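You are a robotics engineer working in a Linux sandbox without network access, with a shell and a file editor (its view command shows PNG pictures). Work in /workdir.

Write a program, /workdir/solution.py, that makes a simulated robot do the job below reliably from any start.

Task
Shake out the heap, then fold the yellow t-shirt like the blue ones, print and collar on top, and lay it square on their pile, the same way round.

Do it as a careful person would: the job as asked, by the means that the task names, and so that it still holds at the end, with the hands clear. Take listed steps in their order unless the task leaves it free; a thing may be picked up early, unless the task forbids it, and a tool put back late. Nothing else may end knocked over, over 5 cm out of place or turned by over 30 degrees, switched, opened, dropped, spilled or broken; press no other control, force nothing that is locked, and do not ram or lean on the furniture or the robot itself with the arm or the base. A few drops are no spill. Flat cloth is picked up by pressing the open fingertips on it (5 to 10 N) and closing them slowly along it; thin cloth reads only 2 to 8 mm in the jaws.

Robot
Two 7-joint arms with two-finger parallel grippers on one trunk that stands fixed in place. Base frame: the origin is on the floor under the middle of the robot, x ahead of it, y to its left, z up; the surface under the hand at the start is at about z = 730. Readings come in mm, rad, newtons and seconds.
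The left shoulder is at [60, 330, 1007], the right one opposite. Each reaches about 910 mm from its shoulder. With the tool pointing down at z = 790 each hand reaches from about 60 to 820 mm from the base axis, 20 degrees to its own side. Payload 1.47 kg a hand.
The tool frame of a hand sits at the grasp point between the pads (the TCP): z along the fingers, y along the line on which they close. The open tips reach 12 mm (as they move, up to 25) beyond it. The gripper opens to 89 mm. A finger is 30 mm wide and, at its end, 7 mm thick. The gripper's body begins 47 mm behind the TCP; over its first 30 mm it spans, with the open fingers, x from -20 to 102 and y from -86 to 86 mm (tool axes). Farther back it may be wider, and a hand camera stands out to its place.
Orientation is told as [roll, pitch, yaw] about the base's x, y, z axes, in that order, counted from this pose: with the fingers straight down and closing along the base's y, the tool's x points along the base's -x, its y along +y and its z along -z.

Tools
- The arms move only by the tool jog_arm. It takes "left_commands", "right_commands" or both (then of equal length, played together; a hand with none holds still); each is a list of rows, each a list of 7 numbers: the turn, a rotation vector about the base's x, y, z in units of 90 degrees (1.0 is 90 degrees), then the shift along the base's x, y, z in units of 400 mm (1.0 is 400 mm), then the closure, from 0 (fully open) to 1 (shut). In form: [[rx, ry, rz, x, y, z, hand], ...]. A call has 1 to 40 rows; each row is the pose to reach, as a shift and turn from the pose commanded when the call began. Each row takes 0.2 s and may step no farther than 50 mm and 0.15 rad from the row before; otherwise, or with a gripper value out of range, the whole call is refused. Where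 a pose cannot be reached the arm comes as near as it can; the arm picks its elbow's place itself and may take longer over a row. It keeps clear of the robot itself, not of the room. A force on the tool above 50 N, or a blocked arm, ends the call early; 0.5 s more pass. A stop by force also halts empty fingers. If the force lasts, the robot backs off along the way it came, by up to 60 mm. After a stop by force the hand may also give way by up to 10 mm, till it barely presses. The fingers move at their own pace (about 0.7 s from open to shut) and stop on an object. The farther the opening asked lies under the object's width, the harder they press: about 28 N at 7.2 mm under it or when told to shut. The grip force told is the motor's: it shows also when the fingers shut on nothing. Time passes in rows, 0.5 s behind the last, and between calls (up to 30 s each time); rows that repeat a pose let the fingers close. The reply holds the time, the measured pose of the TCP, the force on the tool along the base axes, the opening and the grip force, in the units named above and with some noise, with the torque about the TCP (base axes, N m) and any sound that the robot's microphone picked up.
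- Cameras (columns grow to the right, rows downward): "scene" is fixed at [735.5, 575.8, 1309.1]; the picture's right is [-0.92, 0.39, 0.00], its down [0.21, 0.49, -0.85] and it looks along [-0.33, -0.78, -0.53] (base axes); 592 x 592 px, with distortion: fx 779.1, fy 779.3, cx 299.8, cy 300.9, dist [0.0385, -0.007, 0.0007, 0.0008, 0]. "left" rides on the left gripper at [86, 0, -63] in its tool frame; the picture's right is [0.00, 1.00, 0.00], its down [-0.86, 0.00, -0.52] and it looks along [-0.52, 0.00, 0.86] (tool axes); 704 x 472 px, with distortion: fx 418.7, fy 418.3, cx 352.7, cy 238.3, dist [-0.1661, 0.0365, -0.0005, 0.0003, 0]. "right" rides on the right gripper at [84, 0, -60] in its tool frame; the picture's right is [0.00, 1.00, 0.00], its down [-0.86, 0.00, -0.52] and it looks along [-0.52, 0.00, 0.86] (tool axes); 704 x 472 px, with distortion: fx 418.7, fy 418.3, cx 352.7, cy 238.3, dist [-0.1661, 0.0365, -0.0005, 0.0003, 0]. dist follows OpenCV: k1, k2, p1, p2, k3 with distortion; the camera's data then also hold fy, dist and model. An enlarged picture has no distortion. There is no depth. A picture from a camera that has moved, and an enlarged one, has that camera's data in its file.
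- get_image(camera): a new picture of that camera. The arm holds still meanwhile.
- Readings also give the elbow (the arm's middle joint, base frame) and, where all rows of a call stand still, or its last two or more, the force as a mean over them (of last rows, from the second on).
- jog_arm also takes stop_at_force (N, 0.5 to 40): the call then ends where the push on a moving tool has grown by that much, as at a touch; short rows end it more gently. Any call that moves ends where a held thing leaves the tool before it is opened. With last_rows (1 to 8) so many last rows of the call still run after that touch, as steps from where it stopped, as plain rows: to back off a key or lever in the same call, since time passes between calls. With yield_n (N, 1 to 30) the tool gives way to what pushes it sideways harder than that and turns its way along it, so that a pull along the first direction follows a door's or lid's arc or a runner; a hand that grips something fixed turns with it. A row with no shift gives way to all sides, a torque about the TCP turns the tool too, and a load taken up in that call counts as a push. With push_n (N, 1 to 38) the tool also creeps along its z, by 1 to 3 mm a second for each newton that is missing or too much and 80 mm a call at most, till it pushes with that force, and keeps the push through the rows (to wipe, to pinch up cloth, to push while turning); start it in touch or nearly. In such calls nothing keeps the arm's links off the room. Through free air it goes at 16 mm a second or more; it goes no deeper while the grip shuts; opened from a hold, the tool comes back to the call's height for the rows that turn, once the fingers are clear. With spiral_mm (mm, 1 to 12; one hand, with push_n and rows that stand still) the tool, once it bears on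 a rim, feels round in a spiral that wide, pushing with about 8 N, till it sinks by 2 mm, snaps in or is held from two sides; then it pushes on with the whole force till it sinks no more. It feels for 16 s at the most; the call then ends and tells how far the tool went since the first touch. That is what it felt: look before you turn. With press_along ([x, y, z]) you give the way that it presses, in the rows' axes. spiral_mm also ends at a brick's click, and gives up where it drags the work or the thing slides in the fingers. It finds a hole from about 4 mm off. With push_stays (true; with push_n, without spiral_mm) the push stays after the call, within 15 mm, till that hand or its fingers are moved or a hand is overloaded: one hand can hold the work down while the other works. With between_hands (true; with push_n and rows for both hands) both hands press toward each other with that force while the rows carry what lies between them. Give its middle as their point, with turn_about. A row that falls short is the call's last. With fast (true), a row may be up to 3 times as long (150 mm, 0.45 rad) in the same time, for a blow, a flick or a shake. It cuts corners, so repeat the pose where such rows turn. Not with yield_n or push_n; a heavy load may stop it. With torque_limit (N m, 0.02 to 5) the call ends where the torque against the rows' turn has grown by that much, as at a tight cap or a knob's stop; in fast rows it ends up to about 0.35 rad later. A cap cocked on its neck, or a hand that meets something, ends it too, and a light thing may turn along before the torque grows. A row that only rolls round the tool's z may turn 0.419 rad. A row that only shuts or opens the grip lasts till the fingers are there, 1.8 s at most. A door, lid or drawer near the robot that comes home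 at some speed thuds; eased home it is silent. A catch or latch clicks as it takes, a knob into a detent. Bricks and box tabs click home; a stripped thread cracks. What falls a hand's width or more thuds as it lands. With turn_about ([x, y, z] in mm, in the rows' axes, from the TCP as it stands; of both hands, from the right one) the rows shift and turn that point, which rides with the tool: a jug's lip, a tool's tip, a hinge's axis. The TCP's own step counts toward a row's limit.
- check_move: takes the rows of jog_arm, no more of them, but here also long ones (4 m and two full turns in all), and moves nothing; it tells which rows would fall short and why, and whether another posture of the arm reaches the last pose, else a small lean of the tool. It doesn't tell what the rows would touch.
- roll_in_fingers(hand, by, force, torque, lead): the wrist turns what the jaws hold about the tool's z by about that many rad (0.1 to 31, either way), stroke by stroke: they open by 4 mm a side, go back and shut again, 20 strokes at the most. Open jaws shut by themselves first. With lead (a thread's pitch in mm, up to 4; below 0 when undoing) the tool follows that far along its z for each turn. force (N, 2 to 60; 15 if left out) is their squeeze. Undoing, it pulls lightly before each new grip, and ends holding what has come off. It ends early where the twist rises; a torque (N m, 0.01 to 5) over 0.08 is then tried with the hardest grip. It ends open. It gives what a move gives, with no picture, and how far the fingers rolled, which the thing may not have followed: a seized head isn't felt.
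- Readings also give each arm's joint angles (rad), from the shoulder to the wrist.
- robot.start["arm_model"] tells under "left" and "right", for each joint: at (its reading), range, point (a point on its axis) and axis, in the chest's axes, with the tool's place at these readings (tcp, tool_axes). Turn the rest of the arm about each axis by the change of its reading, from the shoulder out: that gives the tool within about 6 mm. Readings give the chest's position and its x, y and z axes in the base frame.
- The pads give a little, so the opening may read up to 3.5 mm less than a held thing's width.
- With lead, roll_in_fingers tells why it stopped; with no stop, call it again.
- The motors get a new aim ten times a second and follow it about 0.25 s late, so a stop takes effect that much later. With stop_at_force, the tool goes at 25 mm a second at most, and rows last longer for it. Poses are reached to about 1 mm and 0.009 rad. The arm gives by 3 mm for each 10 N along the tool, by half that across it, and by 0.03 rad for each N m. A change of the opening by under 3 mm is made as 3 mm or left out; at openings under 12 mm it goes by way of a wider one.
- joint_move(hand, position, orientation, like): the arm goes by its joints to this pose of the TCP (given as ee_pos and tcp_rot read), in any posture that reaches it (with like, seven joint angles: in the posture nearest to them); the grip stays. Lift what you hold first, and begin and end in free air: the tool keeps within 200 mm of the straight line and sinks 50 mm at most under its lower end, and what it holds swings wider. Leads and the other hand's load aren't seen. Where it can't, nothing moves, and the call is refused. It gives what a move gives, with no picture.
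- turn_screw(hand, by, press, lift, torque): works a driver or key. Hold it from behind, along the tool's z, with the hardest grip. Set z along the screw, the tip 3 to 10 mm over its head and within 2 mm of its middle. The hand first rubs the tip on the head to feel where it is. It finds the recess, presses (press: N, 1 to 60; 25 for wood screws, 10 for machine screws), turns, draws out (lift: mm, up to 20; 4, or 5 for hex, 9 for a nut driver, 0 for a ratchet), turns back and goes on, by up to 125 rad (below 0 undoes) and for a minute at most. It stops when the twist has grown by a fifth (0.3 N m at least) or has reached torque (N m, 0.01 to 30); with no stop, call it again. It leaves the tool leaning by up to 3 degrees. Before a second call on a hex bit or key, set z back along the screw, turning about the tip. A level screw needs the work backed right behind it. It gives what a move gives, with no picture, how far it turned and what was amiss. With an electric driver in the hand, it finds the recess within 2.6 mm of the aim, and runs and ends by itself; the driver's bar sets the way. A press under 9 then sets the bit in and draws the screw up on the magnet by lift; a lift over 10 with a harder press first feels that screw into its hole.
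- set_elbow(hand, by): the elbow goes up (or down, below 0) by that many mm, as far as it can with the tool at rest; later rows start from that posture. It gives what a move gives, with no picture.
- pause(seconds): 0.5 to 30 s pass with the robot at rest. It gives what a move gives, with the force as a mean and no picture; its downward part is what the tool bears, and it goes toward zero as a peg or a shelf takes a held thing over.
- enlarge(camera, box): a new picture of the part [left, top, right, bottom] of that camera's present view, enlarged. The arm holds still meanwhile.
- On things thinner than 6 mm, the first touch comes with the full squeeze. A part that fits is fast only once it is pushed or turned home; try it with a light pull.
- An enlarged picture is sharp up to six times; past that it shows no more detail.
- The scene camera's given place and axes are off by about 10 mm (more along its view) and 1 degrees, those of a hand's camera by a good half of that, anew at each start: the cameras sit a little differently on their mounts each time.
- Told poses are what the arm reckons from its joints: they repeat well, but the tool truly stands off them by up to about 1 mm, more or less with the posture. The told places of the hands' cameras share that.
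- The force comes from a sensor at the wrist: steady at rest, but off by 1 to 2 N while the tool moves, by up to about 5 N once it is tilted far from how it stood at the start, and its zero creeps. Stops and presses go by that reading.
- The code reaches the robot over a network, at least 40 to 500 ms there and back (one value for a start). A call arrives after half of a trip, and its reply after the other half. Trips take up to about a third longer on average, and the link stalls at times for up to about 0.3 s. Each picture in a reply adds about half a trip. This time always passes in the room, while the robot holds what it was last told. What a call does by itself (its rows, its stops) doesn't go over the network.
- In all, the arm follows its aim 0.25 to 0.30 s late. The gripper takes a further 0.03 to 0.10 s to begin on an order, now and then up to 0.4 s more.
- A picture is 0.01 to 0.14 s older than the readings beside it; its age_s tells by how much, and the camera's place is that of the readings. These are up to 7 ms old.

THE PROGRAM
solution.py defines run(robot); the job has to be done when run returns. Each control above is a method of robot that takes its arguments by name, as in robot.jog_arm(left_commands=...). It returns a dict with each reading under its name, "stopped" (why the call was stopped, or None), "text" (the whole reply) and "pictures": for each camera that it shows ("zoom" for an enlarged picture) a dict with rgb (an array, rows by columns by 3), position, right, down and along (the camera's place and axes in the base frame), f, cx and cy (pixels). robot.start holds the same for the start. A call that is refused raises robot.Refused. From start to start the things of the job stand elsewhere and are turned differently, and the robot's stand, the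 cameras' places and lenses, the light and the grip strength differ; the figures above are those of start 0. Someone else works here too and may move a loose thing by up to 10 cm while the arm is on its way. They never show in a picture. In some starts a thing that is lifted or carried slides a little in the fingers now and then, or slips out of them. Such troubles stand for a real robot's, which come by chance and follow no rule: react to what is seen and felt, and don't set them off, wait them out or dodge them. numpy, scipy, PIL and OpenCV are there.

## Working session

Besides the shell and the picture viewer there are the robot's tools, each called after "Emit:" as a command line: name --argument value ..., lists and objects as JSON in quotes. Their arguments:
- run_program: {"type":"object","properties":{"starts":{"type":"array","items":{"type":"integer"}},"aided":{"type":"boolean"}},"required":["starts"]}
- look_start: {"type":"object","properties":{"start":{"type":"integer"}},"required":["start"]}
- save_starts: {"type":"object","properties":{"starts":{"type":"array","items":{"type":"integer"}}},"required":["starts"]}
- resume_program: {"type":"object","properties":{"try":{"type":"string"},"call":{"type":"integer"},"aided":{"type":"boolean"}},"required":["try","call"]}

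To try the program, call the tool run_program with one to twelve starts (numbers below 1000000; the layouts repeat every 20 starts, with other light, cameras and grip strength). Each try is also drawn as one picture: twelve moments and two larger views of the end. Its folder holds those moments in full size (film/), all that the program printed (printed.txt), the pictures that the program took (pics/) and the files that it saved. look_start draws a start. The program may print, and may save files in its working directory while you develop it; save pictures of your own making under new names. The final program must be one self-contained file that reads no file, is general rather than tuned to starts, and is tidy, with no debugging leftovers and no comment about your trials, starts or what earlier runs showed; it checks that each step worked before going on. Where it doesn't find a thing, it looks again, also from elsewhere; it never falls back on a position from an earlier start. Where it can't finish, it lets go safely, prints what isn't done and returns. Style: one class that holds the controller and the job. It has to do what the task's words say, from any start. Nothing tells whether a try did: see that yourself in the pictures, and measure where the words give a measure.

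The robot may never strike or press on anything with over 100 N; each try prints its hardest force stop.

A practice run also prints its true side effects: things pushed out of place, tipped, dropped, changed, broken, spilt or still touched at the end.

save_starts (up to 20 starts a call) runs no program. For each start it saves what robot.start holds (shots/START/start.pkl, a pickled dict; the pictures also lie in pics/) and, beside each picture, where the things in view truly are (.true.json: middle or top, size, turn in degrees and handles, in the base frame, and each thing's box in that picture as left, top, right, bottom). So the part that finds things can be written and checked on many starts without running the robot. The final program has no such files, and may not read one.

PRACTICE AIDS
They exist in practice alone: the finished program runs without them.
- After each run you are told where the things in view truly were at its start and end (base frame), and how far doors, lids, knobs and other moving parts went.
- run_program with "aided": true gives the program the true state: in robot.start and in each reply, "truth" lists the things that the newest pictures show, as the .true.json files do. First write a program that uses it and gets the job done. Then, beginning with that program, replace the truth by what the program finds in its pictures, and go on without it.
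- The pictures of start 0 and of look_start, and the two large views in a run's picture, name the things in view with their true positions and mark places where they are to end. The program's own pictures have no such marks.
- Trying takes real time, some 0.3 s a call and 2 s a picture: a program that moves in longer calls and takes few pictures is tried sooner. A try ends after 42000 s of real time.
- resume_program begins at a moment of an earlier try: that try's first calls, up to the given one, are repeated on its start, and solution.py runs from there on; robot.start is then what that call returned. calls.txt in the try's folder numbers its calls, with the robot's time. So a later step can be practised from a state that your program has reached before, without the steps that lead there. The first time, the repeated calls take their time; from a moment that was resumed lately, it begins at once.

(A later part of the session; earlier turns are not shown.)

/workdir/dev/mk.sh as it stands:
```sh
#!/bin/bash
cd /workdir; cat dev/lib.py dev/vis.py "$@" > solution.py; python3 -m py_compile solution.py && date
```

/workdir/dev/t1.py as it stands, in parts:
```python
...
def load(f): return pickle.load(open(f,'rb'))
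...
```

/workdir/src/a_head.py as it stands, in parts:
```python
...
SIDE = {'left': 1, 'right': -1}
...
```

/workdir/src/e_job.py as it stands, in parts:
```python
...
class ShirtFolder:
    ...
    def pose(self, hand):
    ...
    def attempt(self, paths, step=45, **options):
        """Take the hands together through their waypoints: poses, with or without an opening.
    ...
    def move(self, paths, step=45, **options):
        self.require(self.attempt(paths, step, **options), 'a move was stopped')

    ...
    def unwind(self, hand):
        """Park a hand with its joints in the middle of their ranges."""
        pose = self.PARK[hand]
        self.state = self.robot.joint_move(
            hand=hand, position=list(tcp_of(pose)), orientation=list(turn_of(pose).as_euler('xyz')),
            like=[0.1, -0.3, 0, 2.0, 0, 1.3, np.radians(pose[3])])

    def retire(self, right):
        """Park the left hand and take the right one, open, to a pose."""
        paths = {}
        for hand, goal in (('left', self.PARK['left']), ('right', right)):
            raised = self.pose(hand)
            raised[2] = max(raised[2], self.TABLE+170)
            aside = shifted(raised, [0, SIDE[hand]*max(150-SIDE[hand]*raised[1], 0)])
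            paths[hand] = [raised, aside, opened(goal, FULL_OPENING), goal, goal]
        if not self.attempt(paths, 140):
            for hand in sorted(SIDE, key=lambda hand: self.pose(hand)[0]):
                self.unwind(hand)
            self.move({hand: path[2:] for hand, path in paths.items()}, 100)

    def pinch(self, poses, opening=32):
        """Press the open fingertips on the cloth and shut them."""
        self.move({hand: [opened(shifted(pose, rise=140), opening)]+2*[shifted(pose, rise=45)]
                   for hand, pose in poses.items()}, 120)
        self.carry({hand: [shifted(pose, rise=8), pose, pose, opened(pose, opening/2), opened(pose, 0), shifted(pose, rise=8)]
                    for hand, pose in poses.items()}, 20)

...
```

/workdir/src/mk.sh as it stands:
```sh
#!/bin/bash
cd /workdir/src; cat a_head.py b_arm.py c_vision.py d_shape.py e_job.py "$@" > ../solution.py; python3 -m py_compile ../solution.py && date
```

```bash
cd /workdir/src; cat c_vision.py d_shape.py y_dbg.py x_dry.py
```

```text
# ---------------------------------------------------------------- cameras

def camera_axes(picture):
    return np.array([picture['right'], picture['down'], picture['along']], float)


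def remount(picture, error):
    """The picture with its camera shifted and turned by a mounting error (camera axes)."""
    axes = camera_axes(picture)
    right, down, along = Rotation.from_rotvec(error[3:]).as_matrix().T@axes
    return {**picture, 'position': picture['position']+error[:3]@axes, 'right': right, 'down': down, 'along': along}


def project(picture, points):
    local = (np.asarray(points, float)-picture['position'])@camera_axes(picture).T
    depth = np.maximum(local[..., 2], 1e-3)
    x, y = local[..., 0]/depth, local[..., 1]/depth
    k1, k2, p1, p2, k3 = picture.get('dist', [0]*5)
    r2 = np.minimum(x*x+y*y, 4)
    gain = 1+r2*(k1+r2*(k2+r2*k3))
    column = picture['f']*(x*gain+2*p1*x*y+p2*(r2+2*x*x))+picture['cx']
    row = picture.get('fy', picture['f'])*(y*gain+p1*(r2+2*y*y)+2*p2*x*y)+picture['cy']
    return np.where((r2 < 4)[..., None], np.stack([column, row], -1), -1e4)


def on_plane(picture, rays, height):
    """Where rays, given in the camera's axes, meet a level plane."""
    ways = rays@camera_axes(picture)
    return picture['position'][:2]+ways[:, :2]*(height-picture['position'][2])/ways[:, 2:]


def map_to_table(cells):
    """From [row, column] of the overhead map to [x, y]."""
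    return MAP_CORNER-np.asarray(cells, float)*PIXEL


def at_height(points, height):
    return np.concatenate([points, np.full(np.shape(points)[:-1]+(1,), height)], -1)


def overhead(picture, height):
    """The picture redrawn as a map of a level plane."""
    grid = map_to_table(np.moveaxis(np.indices(np.array(MAP_SHAPE)//8+1)*8, 0, -1))
    coarse = project(picture, at_height(grid, height)).astype(np.float32)
    rows, columns = np.indices(MAP_SHAPE, np.float32)/8
    source = cv2.remap(coarse, columns, rows, cv2.INTER_LINEAR)
    return cv2.remap(picture['rgb'], source, None, cv2.INTER_CUBIC)


def sample(image, points):
    """The values of an overhead map at points of the table."""
    cells = np.moveaxis((MAP_CORNER-points)/PIXEL, -1, 0)
    return ndimage.map_coordinates(image, cells, order=1, mode='nearest')


def matching_rays(pictures, table):
    """For each pair of pictures, the rays to the spots that both show."""
    sift = cv2.SIFT_create(contrastThreshold=0.015, edgeThreshold=8)
    found = []
    for picture in pictures:
        top = overhead(picture, table+30)
        lit = (cv2.blur(top.max(2), (5, 5)) > 45).astype(np.uint8)
        lit[map_to_table(np.arange(MAP_SHAPE[0])[:, None])[:, 0] < 300] = 0
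        spots, looks = sift.detectAndCompute(cv2.cvtColor(top, cv2.COLOR_RGB2GRAY), lit)
        places = map_to_table(np.reshape([spot.pt[::-1] for spot in spots], (-1, 2)))
        found.append((places, (at_height(places, table+30)-picture['position'])@camera_axes(picture).T, looks))
    pairs = []
    for i, j in combinations(range(len(pictures)), 2):
        (places_i, rays_i, looks_i), (places_j, rays_j, looks_j) = found[i], found[j]
        if min(len(places_i), len(places_j)) < 4:
            continue
        near = (distance(places_i[:, None], places_j[None]) < 70).astype(np.uint8)
        hits = np.array([(m[0].queryIdx, m[0].trainIdx)
                         for m in cv2.BFMatcher().knnMatch(looks_i, looks_j, 2, mask=near)
                         if len(m) == 2 and m[0].distance < min(0.65*m[1].distance, 220)])
        if len(hits) > 3:
            pairs.append((i, j, rays_i[hits[:, 0]], rays_j[hits[:, 1]]))
    return pairs


def mounting_error(pictures, table):
    """How a hand's camera sits off its told place, from overlapping pictures of the table."""
    pairs = matching_rays(pictures, table)
    if not pairs:
        return np.zeros(6)
    spread = np.array([5, 5, 5, .01, .01, .01])

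    def misses(guess):
        cameras = [remount(picture, guess*spread) for picture in pictures]
        gaps = [0.7*guess]
        for i, j, rays_i, rays_j in pairs:
            across = np.cross(rays_i@camera_axes(cameras[i]), rays_j@camera_axes(cameras[j]))
            gaps.append(across@(cameras[i]['position']-cameras[j]['position'])/np.linalg.norm(across, axis=1))
        return np.concatenate(gaps)

    guess = np.zeros(6)
    for scale in (6, 2, 0.8):
        guess = least_squares(misses, guess, loss='cauchy', f_scale=scale).x
    error = guess*spread
    cameras = [remount(picture, error) for picture in pictures]
    rises = []
    for i, j, rays_i, rays_j in pairs:
        rise, miss = crossing_height(cameras[i], rays_i, cameras[j], rays_j, table)
        rises += list(rise[(miss < 2) & (np.abs(rise) < 16)])
    if len(rises) > 20:
        error[2] += np.median(rises)
    return error


def crossing_height(first, first_rays, second, second_rays, level):
    """How far above a level the rays of two cameras cross, and by how much they miss each other."""
    gap, raised = (on_plane(first, first_rays, z)-on_plane(second, second_rays, z) for z in (level, level+1))
    slope = raised-gap
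    rise = -(gap*slope).sum(1)/(slope*slope).sum(1)
    return rise, np.linalg.norm(gap+rise[:, None]*slope, axis=1)


# ---------------------------------------------------------------- finding cloth

def disc(radius):
    size = 2*round(radius/PIXEL)+1
    return cv2.getStructuringElement(cv2.MORPH_ELLIPSE, (size, size))


def table_colour(top):
    return np.median(top[::4, ::4][top[::4, ::4].max(2) > 80], axis=0)


def colour_masks(image, wood):
    """The yellow, blue, pink and teal parts of a picture, judged against the table's colour."""
    smooth = cv2.GaussianBlur(image.astype(np.float32), (0, 0), 0.8)+1
    red, green, blue = np.moveaxis(smooth/(wood/wood.max()).astype(np.float32), -1, 0)
    lit = smooth.max(2) > 30
    paleness = blue/np.minimum(red, green)
    sure = lit & (paleness < 0.6) & (green > 0.75*red)
    limit = (1+np.median(paleness[sure]))/2 if sure.any() else 0
    return SimpleNamespace(
        yellow=lit & (paleness < limit) & (green > 0.7*red),
        blue=lit & (blue > 1.7*red) & (blue > 1.6*green),
        pink=lit & (green < 0.72*red) & (blue > 1.25*green),
        teal=lit & (green > 1.35*red) & (blue < 1.6*green))


def find_cloth(top, wood, colour):
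    """The largest patch of cloth of that colour in an overhead map, or None."""
    masks = colour_masks(top, wood)
    cloth = cv2.morphologyEx(getattr(masks, colour).astype(np.uint8), cv2.MORPH_OPEN, disc(1.5))
    printed = (masks.pink | masks.teal) & (cv2.dilate(cloth, np.ones((31, 31), np.uint8)) > 0)
    cloth = cv2.morphologyEx(cloth | printed, cv2.MORPH_CLOSE, disc(3))
    outlines = cv2.findContours(cloth, cv2.RETR_EXTERNAL, cv2.CHAIN_APPROX_NONE)[0]
    outline = max(outlines, key=cv2.contourArea, default=None)
    if outline is None or cv2.contourArea(outline)*PIXEL**2 < 8000:
        return None
    mask = cv2.drawContours(np.zeros_like(cloth), [outline], 0, 1, cv2.FILLED)
    edge = even_loop(map_to_table(outline[:, 0, ::-1]))
    along = np.roll(edge, -4, 0)-np.roll(edge, 4, 0)
    inward = np.c_[-along[:, 1], along[:, 0]]/np.maximum(np.linalg.norm(along, axis=1), 1e-6)[:, None]
    shade = np.log(top[..., :2].sum(2, dtype=np.float32)+10)
    return SimpleNamespace(
        top=top, mask=mask, edge=edge, inward=inward, area=mask.sum()*PIXEL**2,
        points=map_to_table(np.argwhere(mask[::2, ::2])*2),
        pink=map_to_table(np.argwhere(masks.pink & (mask > 0))),
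        printed=map_to_table(np.argwhere(printed & (mask > 0))),
        lines=cv2.GaussianBlur(shade, (0, 0), 3.5/PIXEL)-cv2.GaussianBlur(shade, (0, 0), 1.2/PIXEL))


def even_loop(points):
    """A closed outline, smoothed, running anticlockwise in steps of 2 mm."""
    if cv2.contourArea(points.astype(np.float32), True) < 0:
        points = points[::-1]
    points = ndimage.gaussian_filter1d(points, 1.5, axis=0, mode='wrap')
    points = np.r_[points, points[:1]]
    run = np.r_[0, np.cumsum(distance(points[1:], points[:-1]))]
    steps = np.arange(0, run[-1], 2)
    return np.stack([np.interp(steps, run, column) for column in points.T], -1)


def find_corners(cloth):
    """The outline's corners: their place, their way out and how much of a circle round them is cloth."""
    kernel = disc(30).astype(np.float32)
    fill = sample(cv2.filter2D(cloth.mask.astype(np.float32), -1, kernel/kernel.sum()), cloth.edge)
    corners = []
    for i in np.flatnonzero((fill == ndimage.minimum_filter1d(fill, 25, mode='wrap')) & (fill < 0.41)):
        tip = cloth.edge[i]
        out = tip-cloth.points[distance(cloth.points, tip) < 45].mean(0)
        corners.append(SimpleNamespace(index=i, tip=tip, out=bearing(out), fill=fill[i]))
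    return corners


def find_stitching(cloth):
    """For each point of the outline, whether a hem's line of stitches runs just inside it."""
    depths = np.arange(9, 19)
    darkness = sample(cloth.lines, cloth.edge[:, None]+cloth.inward[:, None]*depths[:, None])
    return ndimage.uniform_filter1d(darkness, 9, axis=0, mode='wrap').max(1) > 0.028


def find_hems(cloth, corners, stitched):
    """The straight, stitched stretches of the outline, as (length, first corner, last corner)."""
    hems = []
    for pair in combinations(corners, 2):
        for first, last in (pair, pair[::-1]):
            part = (first.index+np.arange((last.index-first.index) % len(cloth.edge))) % len(cloth.edge)
            length = distance(first.tip, last.tip)
            bow = np.abs(to_local(np.r_[first.tip, bearing(last.tip-first.tip)], cloth.edge[part])[:, 1]).max()
            if 50 < length < 345 and bow < 6+0.07*length and stitched[part[5:-5]].mean() > 0.65:
                hems.append((length, first, last))
    return sorted(hems, key=lambda hem: -hem[0])


def fit_shirt(cloth):
    """The frame in which the pattern of a flat shirt best fits the outline."""
    margin = np.array([200, 400])
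    drawing = cv2.polylines(np.ones((850, 800), np.uint8), [np.int32(SHIRT+margin)[:, ::-1].copy()], True, 0)
    gaps = cv2.distanceTransform(drawing, cv2.DIST_L2, 5)
    edge = cloth.edge[::3]

    def misses(frame):
        return ndimage.map_coordinates(gaps, (to_local(frame, edge)+margin).T, order=1, mode='nearest')

    guesses = [np.r_[cloth.points.mean(0)-205*toward(angle), angle] for angle in range(0, 360, 10)]
    fits = []
    for frame in sorted(guesses, key=lambda frame: np.minimum(misses(frame), 40).mean())[:4]:
        for scale in (15, 4):
            fit = least_squares(misses, frame, loss='cauchy', f_scale=scale, x_scale=[1, 1, .2], max_nfev=25)
            frame = fit.x
        fits.append(fit)
    return min(fits, key=lambda fit: fit.cost).x


def extents(points, axis, stations):
    """How far the points reach, both ways, along one axis at given stations of the other."""
    reach = [points[np.abs(points[:, 1-axis]-station) < 3, axis] for station in stations]
    return np.array([(part.min(), part.max()) if len(part) else (np.inf, -np.inf) for part in reach]).T


def hold_at(cloth, tip, inset=16):
    """Where to pinch a tip of the outline, and the way in which the tip points."""
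    out = bearing(tip-cloth.points[distance(cloth.points, tip) < 45].mean(0))
    return tip-inset*toward(out), out


def farthest(cloth, frame, way, between=(-np.inf, np.inf)):
    """The point of the outline that lies farthest along a way of the frame, within a range of u."""
    local = to_local(frame, cloth.edge)
    inside = (local[:, 0] > between[0]) & (local[:, 0] < between[1])
    return cloth.edge[np.where(inside, local@way, -np.inf).argmax()]


def read_shirt(cloth):
    """How nearly the cloth lies as a flat shirt does, or None where it doesn't look like one."""
    if cloth.area < 85000:
        return None
    frame = fit_shirt(cloth)
    local = to_local(frame, cloth.edge)
    across = np.array([-125, -90, -48, 0, 48, 90, 125])
    tops, _ = extents(local, 0, across)
    shoulders = np.abs(tops-np.interp(np.abs(across), *np.array(HALF_SHIRT[:6]).T[::-1]))
    if np.median(shoulders[[0, 1, 5, 6]]) > 10 or shoulders[2:5].max() > 35:
        return None
    _, hem = extents(local, 0, np.arange(-120, 121, 30))
    low, high = extents(local, 1, np.arange(220, 371, 30))
    shirt = SimpleNamespace(frame=frame, face_up=len(cloth.printed) > 60)
    shirt.sleeves = [farthest(cloth, frame, [-0.25, side], (0, 230)) for side in (1, -1)]
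    shirt.hem = [farthest(cloth, frame, [1, side], (280, 480)) for side in (1, -1)]
    corners = to_local(frame, np.array(shirt.hem))
    shirt.hem_good = hem.min() > 380 and np.ptp(hem) < 45 and corners[0, 1]-corners[1, 1] > 262
    shirt.flat = bool(shirt.hem_good and shoulders.max() < 22
                      and (high-low).min() > 275 and np.abs(np.r_[low, high]).max() < HALF_WIDTH+25
                      and np.abs(to_local(frame, np.array(shirt.sleeves))[:, 1]).min() > 160)
    return shirt


def read_box(cloth, heading):
    """The rectangle that a folded thing fills. Its frame lies in its middle, u near the heading."""
    angle = cv2.minAreaRect(cloth.edge.astype(np.float32))[2]
    frame = np.r_[cloth.points.mean(0), heading+(angle-heading+45) % 90-45]
    for _ in range(2):
        local = to_local(frame, cloth.edge)
        stations = [np.linspace(*np.percentile(to_local(frame, cloth.points)[:, axis], [12, 88]), 12) for axis in (0, 1)]
        sides, ends = extents(local, 1, stations[0]), extents(local, 0, stations[1])
        limits = np.array([np.median(ends, axis=1), np.median(sides, axis=1)])
        slope = np.median([(side[6:]-side[:6])/(stations[0][6]-stations[0][0]) for side in sides])
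        frame = np.r_[to_table(frame, limits.mean(1)), frame[2]+np.degrees(np.arctan(slope))]
    size = np.ptp(limits, axis=1)
    return SimpleNamespace(frame=frame, size=size, fill=cloth.area/size.prod(),
                           sticking_out=(np.abs(to_local(frame, cloth.edge))-size/2).max())


def spreading_holds(cloth, last_held):
    """Pairs of tips by which to spread the cloth, the most promising first, as (tip, tip, whole hem).

    Best is the hem. Next best is the tip that hung lowest the last time: it is a true corner of the shirt.
    """
    corners = find_corners(cloth)
    if len(corners) < 2:
        return []
    tips = np.array([corner.tip for corner in corners])
    merit = 0.6*distance(tips, cloth.points.mean(0))+[600*(0.4-max(corner.fill, 0.29)) for corner in corners]
    held = np.zeros(len(tips), bool)
    if len(last_held) == 2:
        held = distance(tips[:, None], last_held).min(1) < 60
        depth = np.abs(to_local(np.r_[last_held[0], bearing(last_held[1]-last_held[0])], tips)[:, 1])
        merit[(depth+0.5*merit*~held).argmax()] += 150
    hems = [{a.index, b.index} for length, a, b in find_hems(cloth, corners, find_stitching(cloth)) if length > 250]
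    ranked = []
    for i, j in combinations(range(len(tips)), 2):
        whole_hem = {corners[i].index, corners[j].index} in hems[:1]
        score = merit[i]+merit[j]+min(distance(tips[i], tips[j]), 260)+1000*whole_hem-200*(held[i] and held[j])
        ranked.append((score, tips[i], tips[j], whole_hem))
    return [entry[1:] for entry in sorted(ranked, key=lambda entry: -entry[0])]

import time, pickle, sys
np.set_printoptions(precision=1, suppress=True, linewidth=200)
CENTRES = {(521,-155):0,(538,-153):1,(515,-162):2,(516,-151):3,(523,-148):4,(509,-159):5,(528,-148):6,(515,-151):7,(516,-171):8,(515,-178):9,(542,-161):10,(533,-172):12,(533,-150):13,(532,-181):14,(518,-173):15,(531,-174):16,(531,-156):17,(513,-153):18,(539,-154):19}
def log(*a):
    with open('log.txt', 'a') as f: print(*a, file=f)
def layout(robot):
    t = [t for t in robot.start.get('truth') or [] if 'yellow' in t['name']]
    return CENTRES[min(CENTRES, key=lambda c: np.hypot(c[0]-t[0]['centre'][0], c[1]-t[0]['centre'][1]))] if t else 0
class Spy:
    def __init__(s, robot):
        s.r = robot; s.start = robot.start; s.Refused = robot.Refused; s.t0 = time.time(); s.n = 0; s.calls = 0; s.job = None
    def __getattr__(s, name):
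        def call(**kw):
            f = sys._getframe(1); names = []
            while f: names.append(f.f_code.co_name); f = f.f_back
            names = [n for n in names if n not in ('send', 'move', 'picture', 'look', 'call', 'snap') and not n.startswith('<')]
            r = getattr(s.r, name)(**kw); s.calls += 1
            if name in ('get_image', 'enlarge'):
                c = 'zoom' if name == 'enlarge' else kw['camera']
                tag = names[1] if names[0] == 'look_at_work' else names[0]
                pickle.dump({**r['pictures'][c], 'truth': r.get('truth'), 'mount': s.job.mount, 'wood': s.job.wood, 'held': s.job.last_held}, open(f'p_{s.n:03d}_{c}_{tag}.pkl', 'wb'))
                if c != 'right': log(f'   pic {s.n} {c} {tag} call {s.calls}', *[f"open {t.get('lies_open')}" for t in r.get('truth') or [] if 'yellow' in t['name']])
                s.n += 1
            else:
                extra = [l for l in r['text'].split('\n') if not l.startswith(('time_s', 'left_', 'right_', 'chest', 'left joints', 'right joints'))]
                hs = [h for h in SIDE if h+'_commands' in kw or kw.get('hand') == h]
                n = len(kw.get(hs[0]+'_commands', [])) if hs else 0
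                log(f"[{r['time_s']:.1f} real {time.time()-s.t0:.0f}] jog {names[0]} n={n}", *[f"{h[0].upper()} {np.array(r[h+'_ee_pos'])} w{r[h+'_gripper_width']} F{r[h+'_force']} q{np.round(r[h+'_joint angles'],1)}" for h in hs], *extra)
            return r
        return call

WOOD = np.array([170., 150, 110])
def synth(poly):
    top = np.full(MAP_SHAPE+(3,), WOOD, np.uint8)
    cv2.fillPoly(top, [np.int32(((MAP_CORNER-poly)/PIXEL)[:, ::-1].round())], (190, 150, 40))
    return find_cloth(top, WOOD, 'yellow')
def stages(frame, w=90, h=80):
    one = np.array([(8,0),(0,48),(30,w),(437,h)]+[(u,-v) for u,v in HALF_SHIRT[:0:-1]], float)
    strip = np.array([(8,0),(0,48),(30,w),(437,h),(437,-h),(30,-w),(0,-48)], float)
    pack = np.array([(8,0),(0,48),(20,w),(224,w),(224,-w),(20,-w),(0,-48)], float)
    return [synth(to_table(frame, p)) for p in (SHIRT, one, strip, pack)]
class Dry(ShirtFolder):
    TABLE = 730.+RAISE
    def holds(self, hand): return True
    def front_faces_away(self, middle): return self.fronts.pop(0)
    def look_at_work(self, thickness=5):
        self.retire(self.WORK_VIEWS[0]); return self.seq.pop(0)
    def find_pile(self, near):
        self.retire(view_from(*near[:2], 1200)); return SimpleNamespace(frame=np.array([*near[:2], 0.]), size=np.array([218., 178]))
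    def judge(self, frame): self.retire(view_from(*frame[:2], 1250))
    def slide_board(self, *a):
        if not RAISE: super().slide_board(*a)
def run(robot):
    k = layout(robot)
    spy = Spy(robot); job = spy.job = Dry(spy)
    for hand in SIDE: job.unwind(hand)
    first, last = {0: ((760, -100, 180), (295, -100, 0)), 1: ((520, -410, 90), (310, -125, 6)), 2: ((300, -190, 10), (280, -80, -6))}[k]
    side = (520, -402, 90)
    flat = lambda f: synth(to_table(np.array(f, float), SHIRT))
    job.seq = [flat(first), flat(side)]+stages(np.array(last, float)); job.fronts = [False, True]
    try:
        cloth, shirt = job.lay_flat()
        job.fold_and_stack(cloth, shirt, job.find_pile([500, -850]))
    except RuntimeError as e: print('FAILED', e)
```

```bash
cd /workdir/dev; cat dry3.py mock.py kin.py r.py lg.py; cat t9.py t7.py
```

```text
import sys; sys.path.insert(0,'/workdir/dev')
from mock import *
import cv2, json, time
os.makedirs('/tmp/mock',exist_ok=True); os.chdir('/tmp/mock'); open('log.txt','w')
exec(compile(open('/workdir/solution.py').read(),'solution.py','exec'))
for st in map(int,sys.argv[1:]):
    m=Mock(st,[f'/workdir/runs/005_start0/p_0{i}_v{i}.pkl' for i in range(4)]); m.start['truth']=json.load(open(f'/workdir/shots/{st}/pics/000_scene.true.json'))['things']
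    m.say=lambda t,m=m,seen=set():(m.calls in seen) or (seen.add(m.calls),print(t[:130],[f.name for f in __import__('traceback').extract_stack() if f.filename=='solution.py'][2:4]))
    print('==',st); run(m); print(round(m.t))
import sys; sys.path.insert(0,'/workdir/dev')
import numpy as np, pickle, glob, os
from scipy.spatial.transform import Rotation as Rot
from kin import Arm, R0
class Refused(Exception): pass
def segdist(a,b,c,d):
    t=np.linspace(0,1,12)[:,None]
    return np.linalg.norm((a+t*(b-a))[:,None]-(c+t*(d-c))[None],axis=2).min()
class Mock:
    Refused=Refused
    def __init__(s,start,pics,truth=None):
        s.start=pickle.load(open(f'/workdir/shots/{start}/start.pkl','rb'))
        s.A={h:Arm(s.start['arm_model'][h]) for h in ('left','right')}
        s.q={h:s.A[h].at.copy() for h in s.A}; s.g={h:0. for h in s.A}
        s.cmd={h:s.A[h].fk(s.q[h]) for h in s.A}
        s.t=0; s.pics=pics; s.n=0; s.truth=truth; s.calls=0; s.last=None
    def say(s,t):
        s.said=getattr(s,'said',[])
        if s.calls not in s.said and len(s.said)<8: s.said.append(s.calls); print(t[:120])
    def reply(s,text='',stopped=None,**kw):
        s.calls+=1; s.t+=0.3
        r={'time_s':s.t,'text':text,'stopped':stopped,'pictures':{},'truth':s.truth}
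        for h in s.A:
            p,R=s.A[h].fk(s.q[h])
            r.update({h+'_ee_pos':p.tolist(),h+'_tcp_rot':Rot.from_matrix(R@R0).as_euler('xyz').tolist(),h+'_force':[0,0,0],h+'_gripper_width':max(5,89*(1-s.g[h])),h+'_finger_force':28*(s.g[h]>.99),h+'_joint angles':s.q[h].tolist()})
        r.update(kw); return r
    def solve(s,h,p,R):
        A=s.A[h]; q=s.q[h].copy()
        for it in range(25):
            a,B,pts,axs=A.fk(q,True)
            e=np.r_[p-a,300*Rot.from_matrix(R@B.T).as_rotvec()]
            if np.linalg.norm(e)<0.3 and it>0: break
            J=np.vstack([np.cross(axs,a-pts).T,300*axs.T])
            Jp=J.T@np.linalg.inv(J@J.T+25*np.eye(6))
            dq=Jp@e
            if it==0: dq+=(np.eye(7)-Jp@J)@(np.array([0,0,-q[2],0,0,0,0])*0.1)
            q=np.clip(q+dq*min(1,0.3/max(abs(dq).max(),1e-9)),A.rng[:,0],A.rng[:,1]); q[3]=max(q[3],0.45)
        if np.linalg.norm(e)>4: return np.linalg.norm(e)
        s.q[h]=q; return np.linalg.norm(e)
    def links(s,h):
        p,R,pts,_=s.A[h].fk(s.q[h],True)
        return [(pts[0],pts[3],55,'upper'),(pts[3],pts[4],48,'fore'),(pts[4],pts[6],48,'wrist'),(pts[6]-R[:,2]*30,p-R[:,2]*60,45,'hand'),(p-R[:,2]*55+R[:,1]*50,p-R[:,2]*55-R[:,1]*50,22,'knuckles'),(p-R[:,2]*62+R[:,0]*86,p-R[:,2]*120+R[:,0]*30,18,'cam'),(p,p-R[:,2]*50,18,'fingers')]
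    def jog_arm(s,left_commands=None,right_commands=None,fast=False,**kw):
        C={h:np.array(c,float) for h,c in (('left',left_commands),('right',right_commands)) if c is not None}
        n=len(next(iter(C.values()))); assert all(len(c)==n for c in C.values()) and 1<=n<=40
        assert not (fast and ('push_n' in kw or 'yield_n' in kw))
        base=dict(s.cmd); text=''
        for i in range(n):
            for h,c in C.items():
                prev=c[i-1] if i else np.zeros(7)
                d=np.linalg.norm(c[i,3:6]-prev[3:6])*400; a=(Rot.from_rotvec(c[i,:3]*np.pi/2)*Rot.from_rotvec(prev[:3]*np.pi/2).inv()).magnitude()
                if d>50*(3 if fast else 1) or a>.15*(3 if fast else 1) or not 0<=c[i,6]<=1: raise Refused(f'row {i} {h} {d} {a} {c[i,6]}')
                p=base[h][0]+c[i,3:6]*400; R=Rot.from_rotvec(c[i,:3]*np.pi/2).as_matrix()@base[h][1]
                q0=s.q[h]; e=s.solve(h,p,R); s.cmd[h]=(p,R); s.g[h]=c[i,6]
                if e>4: s.say(f'MOCK call {s.calls} row {i} {h} short by {e:.0f} at {p.round()} q {s.q[h].round(1)}')
                low=min(min(a[2],b[2])-r for a,b,r,nm in s.links(h) if nm!='fingers')
                if low<733: s.say(f'MOCK call {s.calls} row {i} {h} body low {low:.0f}')
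            gap=min((segdist(a,b,c,d)-r-t,n1,n2) for a,b,r,n1 in s.links('left') for c,d,t,n2 in s.links('right'))
            if gap[0]<15: s.say(f'MOCK call {s.calls} row {i} arms near {gap}')
            s.t+=0.2
            if 'stop_at_force' in kw:
                if len(C)==2 and i>=3:
                    s.t+=.5; return s.reply(stopped='force')
        s.t+=.5
        return s.reply(text)
    def joint_move(s,hand,position,orientation,like=None):
        R=Rot.from_euler('xyz',orientation).as_matrix()@R0
        s.q[hand],e=s.A[hand].ik(np.array(position),R,np.array(like if like is not None else s.q[hand]),w=0.3)
        assert e<3,e
        s.cmd[hand]=s.A[hand].fk(s.q[hand]); s.t+=3.5
        return s.reply()
    def pause(s,seconds): s.t+=seconds; return s.reply()
    def get_image(s,camera):
        if camera!='right': return s.reply(pictures={camera:s.start['pictures'][camera]})
        p=pickle.load(open(s.pics[min(s.n,len(s.pics)-1)],'rb')); s.n+=1; s.last=p
        s.truth=p.get('truth')
        return s.reply(pictures={camera:p})
    def enlarge(s,camera,box):
        assert box[2]>box[0] and box[3]>box[1]
        return s.reply(pictures={'zoom':s.last})
def go(start,pics):
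    os.makedirs('/tmp/mock',exist_ok=True); os.chdir('/tmp/mock'); open('log.txt','w')
    ns={}; exec(compile(open('/workdir/solution.py').read(),'solution.py','exec'),ns)
    m=Mock(start,pics); ns['run'](m); print('mock ended',round(m.t,1),'s',m.calls,'calls')
import numpy as np, pickle
from scipy.spatial.transform import Rotation as Rot
from scipy.optimize import least_squares
R0=np.diag([-1.,1,-1])
def tool(r,p,y): return Rot.from_euler('xyz',[r,p,y],degrees=True).as_matrix()@R0
class Arm:
    def __init__(s, m, chest=(0,0,1007.)):
        s.at=np.array(m['at']); s.rng=np.array(m['range']); s.pt=np.array(m['point'])+chest; s.ax=np.array(m['axis']); s.ax/=np.linalg.norm(s.ax,axis=1)[:,None]
        s.tcp=np.array(m['tcp'])+chest; s.R=np.array(m['tool_axes']).T
    def fk(s,q,full=False):
        R=np.eye(3); t=np.zeros(3); pts=[];axs=[]
        Rs=Rot.from_rotvec(s.ax*(np.array(q)-s.at)[:,None]).as_matrix()
        for i in range(7):
            pts.append(R@s.pt[i]+t); axs.append(R@s.ax[i])
            t=R@(s.pt[i]-Rs[i]@s.pt[i])+t; R=R@Rs[i]
        if full: return R@s.tcp+t, R@s.R, np.array(pts), np.array(axs)
        return R@s.tcp+t, R@s.R
    def ik(s,p,R,q0,w=1.0):
        def f(q):
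            a,b=s.fk(q)
            return np.r_[a-p, 300*Rot.from_matrix(b@R.T).as_rotvec(), w*(q-q0)]
        r=least_squares(f,np.clip(q0,s.rng[:,0]+.01,s.rng[:,1]-.01),bounds=(s.rng[:,0],s.rng[:,1]))
        return r.x, np.linalg.norm(r.fun[:6])
if __name__=='__main__':
    np.set_printoptions(precision=2,suppress=True,linewidth=200)
    d=pickle.load(open('shots/0/start.pkl','rb'))
    for h in ('right','left'):
        A=Arm(d['arm_model'][h])
        p,R,pts,axs=A.fk(np.zeros(7),True)
        print(h,p,R,pts,axs,sep='\n')
    A=Arm(d['arm_model']['right'])
    print(A.fk([-1.426, 1.702, 1.901, 1.906, -1.395, 2.236, -1.021]), tool(-20,0,-90))
    for i in range(20):
        d=pickle.load(open(f'shots/{i}/start.pkl','rb'))
        print(i,d['left_joint angles'],d['right_joint angles'],d['left_tcp_rot'],d['right_tcp_rot'],d['chest position'],d['arm_model']['right']['point'][0])
exec(open('/workdir/dev/t1.py').read().split("if __name__")[0]); exec(open('/workdir/src/d_shape.py').read())
import os,re
def files(run,s,pat): return [f for f in sorted(glob.glob(f'/workdir/runs/{run:03d}_start{s}/p_*.pkl')) if re.search(pat,os.path.basename(f))]
def topof(f,h=735):
    z=load(f); return overhead(remount(z,z['mount']),h),z
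def clothof(f,h=735,col='yellow'):
    top,z=topof(f,h); c=find_cloth(top,z['wood'],col)
    if c: c.truth=[t for t in z['truth'] or [] if 'yellow' in t['name']]; c.held=z['held']
    return c
def grid(im):
    for x in range(300,801,100):
        for y in range(-1000,201,100): cv2.drawMarker(im,px([x,y]),(0,0,255),cv2.MARKER_CROSS,7,1)
    return im
def starts(run): return sorted(int(d.split('start')[1]) for d in glob.glob(f'/workdir/runs/{run:03d}_start*'))
import sys,re
def brief(path,pat='.'):
    out=[];t0=r0=0
    for l in open(path):
        m=re.match(r'\[([\d.]+) real (\d+)\] (\w+) (\S*) ?(n=\d+)?',l)
        if not m:
            if not l.startswith(('   truth','pinch')) and re.search(pat,l): out.append(l.strip()[:150])
            continue
        t,r=float(m[1]),int(m[2])
        hs=re.findall(r'([LR]) \[\s*(\S+)\s+(\S+)\s+([\d.]+)\s*\] w([\d.]+) F\[(.*?)\]',l)
        tail=l.split(']')[-1].strip()[:90]
        s=f"{t:.0f} {m[4]} {m[5] or ''} {t-t0:.1f}s/{r-r0} "+' '.join(f"{h[0]}z{float(h[3]):.0f} w{h[4]} F{','.join(str(round(float(x))) for x in h[5].split(','))}" for h in hs)+' '+tail
        if re.search(pat,s): out.append(s)
        t0,r0=t,r
    return out
if __name__=='__main__':
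    print('\n'.join(brief(sys.argv[1],sys.argv[2] if len(sys.argv)>2 else '.')))
exec(open('/workdir/dev/r.py').read())
run=int(sys.argv[1]); ims=[]; N=8
for s in map(int,sys.argv[2:]):
    L=open(f'/workdir/runs/{run:03d}_start{s}/log.txt').read().split('\n')
    row=[]
    for f in files(run,s,'zoom_lay_flat')[:N]:
        n=int(os.path.basename(f)[2:5]); top,z=topof(f); im=top.copy()
        i=[k for k,l in enumerate(L) if l.startswith(f'   pic {n} zoom')][0]; note=''
        for l in L[i+1:]:
            if 'zoom' in l: break
            if l.startswith('SPREAD'):
                note+='H' if l.split()[1]=='True' else 'S'
                for a,col in zip(re.findall(r'array\(\[(.*?)\]\)',l),((255,0,0),(0,0,255))):
                    p=np.array([float(x) for x in a.split(',')]); cv2.line(im,px(p[:2]+16*toward(p[3]+90)),px(p[:2]-16*toward(p[3]+90)),col,4)
            if 'left the tool' in l: note+='!'
            if 'put_down' in l and 'P' not in note: note+='P'
            if 'out of reach' in l: note+='R'
            if 'other arm' in l: note+='A'
        t=[t for t in z['truth'] or [] if 'yellow' in t['name']]
        if t:
            for k,c in enumerate(t[0]['own_corners']): cv2.circle(im,px(c),7,(0,160,0) if k<2 else (255,0,255),2)
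        row.append(crop(im,f'{s} {note}',830,270,130,-500))
    ims+=row+[np.zeros_like(row[0])]*(N-len(row))
sheet(ims,N,'a',0.49)
exec(open('/workdir/dev/r.py').read())
ims=[]
for s in map(int,sys.argv[2:]):
    fs=files(int(sys.argv[1]),s,'zoom_(lay_flat|fold)')
    k=[i for i,f in enumerate(fs) if 'fold_sides' in f][0]
    for f in (fs[k-1:k+3]):
        ims.append(crop(grid(topof(f,738)[0]),f'{s}',830,270,130,-430))
sheet(ims,4,'a',1)
```

```bash
cd /workdir; grep -h "jog" runs/007_start*/log.txt | grep -E "look_at_work|retire|park" | grep -o "R \[.*" | grep -o "q\[.*\]" | awk 'NR%6==0' | head -50; cat src/f_exp.py | head -130
```

```text
q[ 0.1 -0.4  0.3  1.4 -0.1  1.5  0.3]
q[ 1.9  0.8 -2.5  1.4  0.8  1.8 -0.3]
q[ 0.1 -0.4  0.2  1.4 -0.1  1.6  0.3]
q[ 0.6 -0.3 -0.1  1.4 -0.3  1.6  0.4]
q[ 0.  -0.4  0.3  1.4 -0.   1.5  0.3]
q[ 0.  -0.4  0.3  1.4 -0.1  1.6  0.3]
q[-0.1 -0.4  0.3  1.4 -0.   1.5  0.3]
q[ 0.3 -0.3  0.1  1.4 -0.2  1.6  0.4]
q[-0.1  0.3 -1.1  1.6  0.8  1.2 -1.3]
q[-0.7 -0.5  0.6  1.4  0.3  1.6  0. ]
q[ 0.2  0.1 -1.3  1.8  0.6  1.1 -1.2]
q[ 0.2 -0.4  0.2  1.4 -0.1  1.6  0.3]
q[-0.   0.1 -1.   1.3  0.5  1.5 -1. ]
q[ 0.6 -0.3 -0.1  1.4 -0.3  1.6  0.4]
q[ 0.  -0.5 -0.6  2.3 -0.   0.9 -0.6]
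q[-0.2 -0.4  0.4  1.4  0.   1.5  0.2]
q[-0.1  0.3 -1.2  1.6  0.8  1.3 -1.4]
q[ 0.7 -0.4 -0.1  1.4 -0.3  1.6  0.5]
q[ 0.  -0.5 -0.7  2.2  0.   0.9 -0.7]
q[ 0.4 -0.3  0.   1.4 -0.2  1.6  0.4]
q[-0.   0.1 -1.   1.3  0.5  1.5 -1. ]
q[ 0.1 -0.4  0.2  1.4 -0.1  1.6  0.3]
q[-0.4 -0.4  0.5  1.4  0.1  1.6  0.1]
q[-0.4  0.5 -1.   1.3  1.   1.5 -1.4]
q[-0.6 -0.5  0.6  1.4  0.3  1.6  0.1]
    def carry(self, cloth, heading, pile, style):
        packet = read_box(cloth, heading)
        self.log('packet', packet)
        length = packet.size[0]+8
        out = packet.frame[2]
        edge = to_table(packet.frame, [packet.size[0]/2, 0])
        turn = wrap(pile.frame[2]+180-out)
        if style == 'scoop' and toward(out)[0] > 0:
            style = 'narrow'
        outward = bearing(edge-SHOULDER['right'][:2])
        heading, turn = min(((wrap(out+s), turn+t) for s in (90, -90) for t in (0, 360, -360)),
                            key=lambda c: max(abs(c[0]-outward), abs(c[0]+c[1]+50), abs(c[0]+c[1]+25)))
        goal = to_table(pile.frame, [length/2, 0])
        back = toward(pile.frame[2])
        self.log('carry', style, heading, turn)
        if style == 'scoop':
            lean, opening = 50., 60.
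            lower = (opening/2+7)*np.sin(np.radians(lean))
            grip = np.r_[edge+toward(out)*(8-opening/2*np.cos(np.radians(lean))), self.TABLE+lower, heading, -lean*toward(out)]
            inside = shifted(grip, -32*toward(out))
            shut = shifted(inside, opening/2*np.cos(np.radians(lean))*toward(out)*0.5, -lower+14)
            self.move({'right': [opened(shifted(grip, rise=120), opening), shifted(grip, rise=20), shifted(grip, rise=20)]}, 120)
            self.move({'right': [grip, grip, inside, inside, opened((inside+shut)/2, 36), opened(shut, 14), opened(shut, 0)]}, 16)
            if not self.holds('right'):
                self.put_down()
                self.log('scoop missed')
                return self.carry(self.look_at_work(16), out, pile, 'wide')
            end = np.r_[goal-12*back, pile.height+16, heading+turn, -lean*back]
            release = [end, end, opened(shifted(end, rise=8), 36), shifted(end, 50*back, 12), shifted(end, 70*back, 70)]
            grip = shut
        else:
            opening, inset = {'narrow': (40, 10), 'wide': (60, 20)}[style]
            grip = pose_at(edge-inset*toward(out), self.TABLE-(opening > 50)*2, heading)
            if not self.pinch({'right': grip}, opening):
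                return False
            end = pose_at(goal-5*back, pile.height+14, heading+turn)
            release = self.letting_go(end, 45)+[shifted(end, rise=80)]
        raised = pose_at(grip[:2]-toward(out)*0.7*length, self.TABLE+0.85*length, heading)
        clear = pose_at(raised, pile.height+length+45, heading)
        over = pose_at(goal-back*(length+30), pile.height+length+25, heading+turn)
        if not self.move({'right': [raised, clear]}, 45):
            return False
        self.snap(clear[:3]-[0, 0, 130])
        if not self.move({'right': [shifted(over, rise=20), over, over]}, [75, 45, 45]):
            return False
        self.snap(np.r_[pile.frame[:2], 900])
        if not self.move({'right': [shifted(over, 35*back, -25), end]}, 35):
            return False
        self.snap(np.r_[pile.frame[:2], 830])
        return self.move({'right': release[1:]}, 35)

    def turn_over(self, cloth, heading):
        packet = read_box(cloth, heading)
        self.log('packet', packet)
        length, out = packet.size[0], packet.frame[2]
        holds = [(to_table(packet.frame, [length/2-10, v]), out) for v in (75, -75)]
        poses = pinch_pair(*holds, self.TABLE)
        if not (poses and self.pinch(poses)):
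            return False
        way = -toward(out)
        return self.move({hand: [shifted(p, way*130, 200), shifted(p, way*60, 270), shifted(p, -way*70, 260), shifted(p, -way*70, 255), shifted(p, -way*35, 228)]
                          + self.letting_go(shifted(p, way*190, 18)) for hand, p in poses.items()}, 45)

    def work(self, shake_first, style):
        self.get_ready()
        pile = self.find_pile()
        self.log('pile', pile)
        for attempt in range(2):
            flat = self.lay_flat(shake_first and not attempt)
            if not flat:
                return
            cloth, shirt = flat
            cloth = self.fold_sides(cloth, shirt, 184)
            if cloth:
                self.log('strip', read_box(cloth, shirt.frame[2]))
                cloth = self.fold_in_half(cloth, shirt, 224)
            if cloth:
                break
            self.put_down()
            self.MOST_SPREADS = 3
        else:
            return
        heading = shirt.frame[2]
        if style == 'two':
            if not self.turn_over(cloth, heading):
                return self.put_down()
            cloth = self.look_at_work(16)
            packet = read_box(cloth, heading+180)
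            self.log('turned', packet)
            pile.frame[2] += 0
            self.watch()
            done = self.carry_plain(cloth, heading+180, pile)
        else:
            self.watch()
            done = self.carry(cloth, heading, pile, style)
        if not done:
            self.put_down()
        self.snap(np.r_[pile.frame[:2], 800])
        cloth = self.look('yellow', pile.height+15, [view_from(*pile.frame[:2]+[-20, 0], 1250)])
        self.log('placed', cloth and read_box(cloth, pile.frame[2]))

    def carry_plain(self, cloth, heading, pile):
        packet = read_box(cloth, heading)
        length, out = packet.size[0], packet.frame[2]
        edge = to_table(packet.frame, [length/2, 0])
        turn = wrap(pile.frame[2]-out)
        outward = bearing(edge-SHOULDER['right'][:2])
        heading, turn = min(((wrap(out+s), turn+t) for s in (90, -90) for t in (0, 360, -360)),
                            key=lambda c: max(abs(c[0]-outward), abs(c[0]+c[1]+50), abs(c[0]+c[1]+25)))
        goal = to_table(pile.frame, [length/2, 0])
        back = toward(pile.frame[2])
        grip = pose_at(edge-12*toward(out), self.TABLE, heading)
        if not self.pinch({'right': grip}, 44):
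            return False
        end = pose_at(goal-12*back, pile.height+3, heading+turn)
        raised = pose_at(grip[:2]-toward(out)*0.7*length, self.TABLE+0.85*length, heading)
        clear = pose_at(raised, pile.height+length+30, heading)
        over = pose_at(goal-back*(length+30), pile.height+length, heading+turn)
        if not self.move({'right': [raised, clear, shifted(over, rise=30), over, over]}, [45, 45, 75, 45, 45]):
            return False
        self.snap(np.r_[pile.frame[:2], 900])
        return self.move({'right': [shifted(over, 35*back, -25)]+self.letting_go(end, 44)}, 35)
```

```bash
cd /workdir/src; python3 - <<'E'
s=open('e_job.py').read()
old=s[s.index("        if not self.attempt(paths, 140):"):s.index("    def pinch(self, poses")]
new='''        stopped = not self.attempt(paths, 140)
        twisted = [hand for hand in SIDE if stopped or np.abs(self.state[hand+'_joint angles'])[[0, 2]].max() > 1.5]
        for hand in sorted(twisted, key=lambda hand: self.pose(hand)[0]):
            self.unwind(hand)
        if twisted:
            self.move({hand: path[2:] for hand, path in paths.items()}, 100)

'''
s=s.replace(old,new)
open('e_job.py','w').write(s)
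E
echo "RAISE=0" > /tmp/raise.py; ./mk.sh y_dbg.py /tmp/raise.py x_dry.py; cd ..; time python3 dev/dry3.py 0 1 2; python3 -c "
import json
for t in json.load(open('/workdir/shots/0/pics/000_scene.true.json'))['things']: print(t)"
```

```text
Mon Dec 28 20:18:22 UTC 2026
== 0
MOCK call 30 row 4 arms near (np.float64(13.501117204355026), 'knuckles', 'knuckles') ['fold_in_half', 'fold_over']
MOCK call 31 row 0 arms near (np.float64(11.9582304425834), 'knuckles', 'knuckles') ['fold_in_half', 'fold_over']
MOCK call 32 row 0 arms near (np.float64(12.0646008596879), 'knuckles', 'knuckles') ['fold_in_half', 'fold_over']
149
== 1
MOCK call 30 row 4 arms near (np.float64(13.08295408753331), 'knuckles', 'knuckles') ['fold_in_half', 'fold_over']
MOCK call 31 row 0 arms near (np.float64(11.68774227246901), 'knuckles', 'knuckles') ['fold_in_half', 'fold_over']
MOCK call 32 row 0 arms near (np.float64(12.182189600014837), 'knuckles', 'knuckles') ['fold_in_half', 'fold_over']
149
== 2
MOCK call 30 row 4 arms near (np.float64(13.63942519836749), 'knuckles', 'knuckles') ['fold_in_half', 'fold_over']
MOCK call 31 row 0 arms near (np.float64(13.618554882354303), 'knuckles', 'knuckles') ['fold_in_half', 'fold_over']
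MOCK call 32 row 0 arms near (np.float64(14.001576948880434), 'knuckles', 'knuckles') ['fold_in_half', 'fold_over']
149
{'name': 'yellow t-shirt', 'centre': [521.0, -155.0, 758.0], 'corners': [[431.0, -221.0, 741.0], [568.0, -272.0, 737.0], [596.0, -89.0, 768.0], [514.0, -35.0, 742.0]], 'top_z': 803.0, 'own_corners': [[490.0, -97.0, 732.0], [448.0, -178.0, 732.0], [449.0, -219.0, 731.0], [549.0, -66.0, 731.0]], 'lies_open': 0.21, 'neck': [575.0, -241.0, 732.0], 'box': [155, 316, 313, 454]}
real	0m9.970s
user	0m9.501s
sys	0m0.258s
```

```bash
cd /workdir/src; echo "RAISE=90" > /tmp/raise.py; ./mk.sh y_dbg.py /tmp/raise.py x_dry.py
```

```text
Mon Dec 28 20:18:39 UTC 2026
```

Emit:
run_program --starts '[0,1,2]' --aided true

```text
start 0: the program ran to its end; ended at 65 s after 21 calls; force stops 0; side effects: none; picture: runs/010_start0/film.png
truly, at the start (base frame, mm): yellow t-shirt middle [521.0, -155.0, 758.0], its own corners (two of the hem, then the upper outer ends) [[490.0, -97.0, 732.0], [448.0, -178.0, 732.0], [449.0, -219.0, 731.0], [549.0, -66.0, 731.0]], the middle of its top edge [575.0, -241.0, 732.0], 21% lying open
truly, at the end (base frame, mm): yellow t-shirt middle [521.0, -155.0, 758.0], its own corners (two of the hem, then the upper outer ends) [[490.0, -97.0, 732.0], [448.0, -178.0, 732.0], [449.0, -219.0, 731.0], [549.0, -66.0, 731.0]], the middle of its top edge [575.0, -241.0, 732.0], 21% lying open
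FAILED a move was stopped

start 1: the program ran to its end; ended at 68 s after 21 calls; force stops 0; side effects: none; picture: runs/010_start1/film.png
truly, at the start (base frame, mm): yellow t-shirt middle [538.0, -153.0, 757.0], its own corners (two of the hem, then the upper outer ends) [[542.0, -144.0, 731.0], [496.0, -181.0, 731.0], [465.0, -205.0, 732.0], [610.0, -97.0, 731.0]], the middle of its top edge [431.0, -160.0, 733.0], 25% lying open
truly, at the end (base frame, mm): yellow t-shirt middle [538.0, -153.0, 757.0], its own corners (two of the hem, then the upper outer ends) [[542.0, -144.0, 731.0], [496.0, -181.0, 731.0], [465.0, -205.0, 732.0], [610.0, -97.0, 731.0]], the middle of its top edge [431.0, -160.0, 733.0], 25% lying open
FAILED a move was stopped

start 2: the program ran to its end; ended at 130 s after 43 calls; force stops 0; side effects: none; picture: runs/010_start2/film.png
truly, at the start (base frame, mm): yellow t-shirt middle [515.0, -162.0, 758.0], its own corners (two of the hem, then the upper outer ends) [[449.0, -156.0, 732.0], [493.0, -236.0, 732.0], [527.0, -258.0, 731.0], [457.0, -89.0, 731.0]], the middle of its top edge [616.0, -166.0, 732.0], 20% lying open
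truly, at the end (base frame, mm): yellow t-shirt middle [515.0, -162.0, 758.0], its own corners (two of the hem, then the upper outer ends) [[449.0, -156.0, 732.0], [493.0, -236.0, 732.0], [527.0, -258.0, 731.0], [457.0, -89.0, 731.0]], the middle of its top edge [616.0, -166.0, 732.0], 20% lying open; folded blue t-shirt middle [505.0, -743.0, 772.0], turned -93.0 degrees; folded blue t-shirt middle [515.0, -743.0, 750.0], turned -95.0 degrees; shirt board middle [511.0, -739.0, 735.0], turned -94.0 degrees
```

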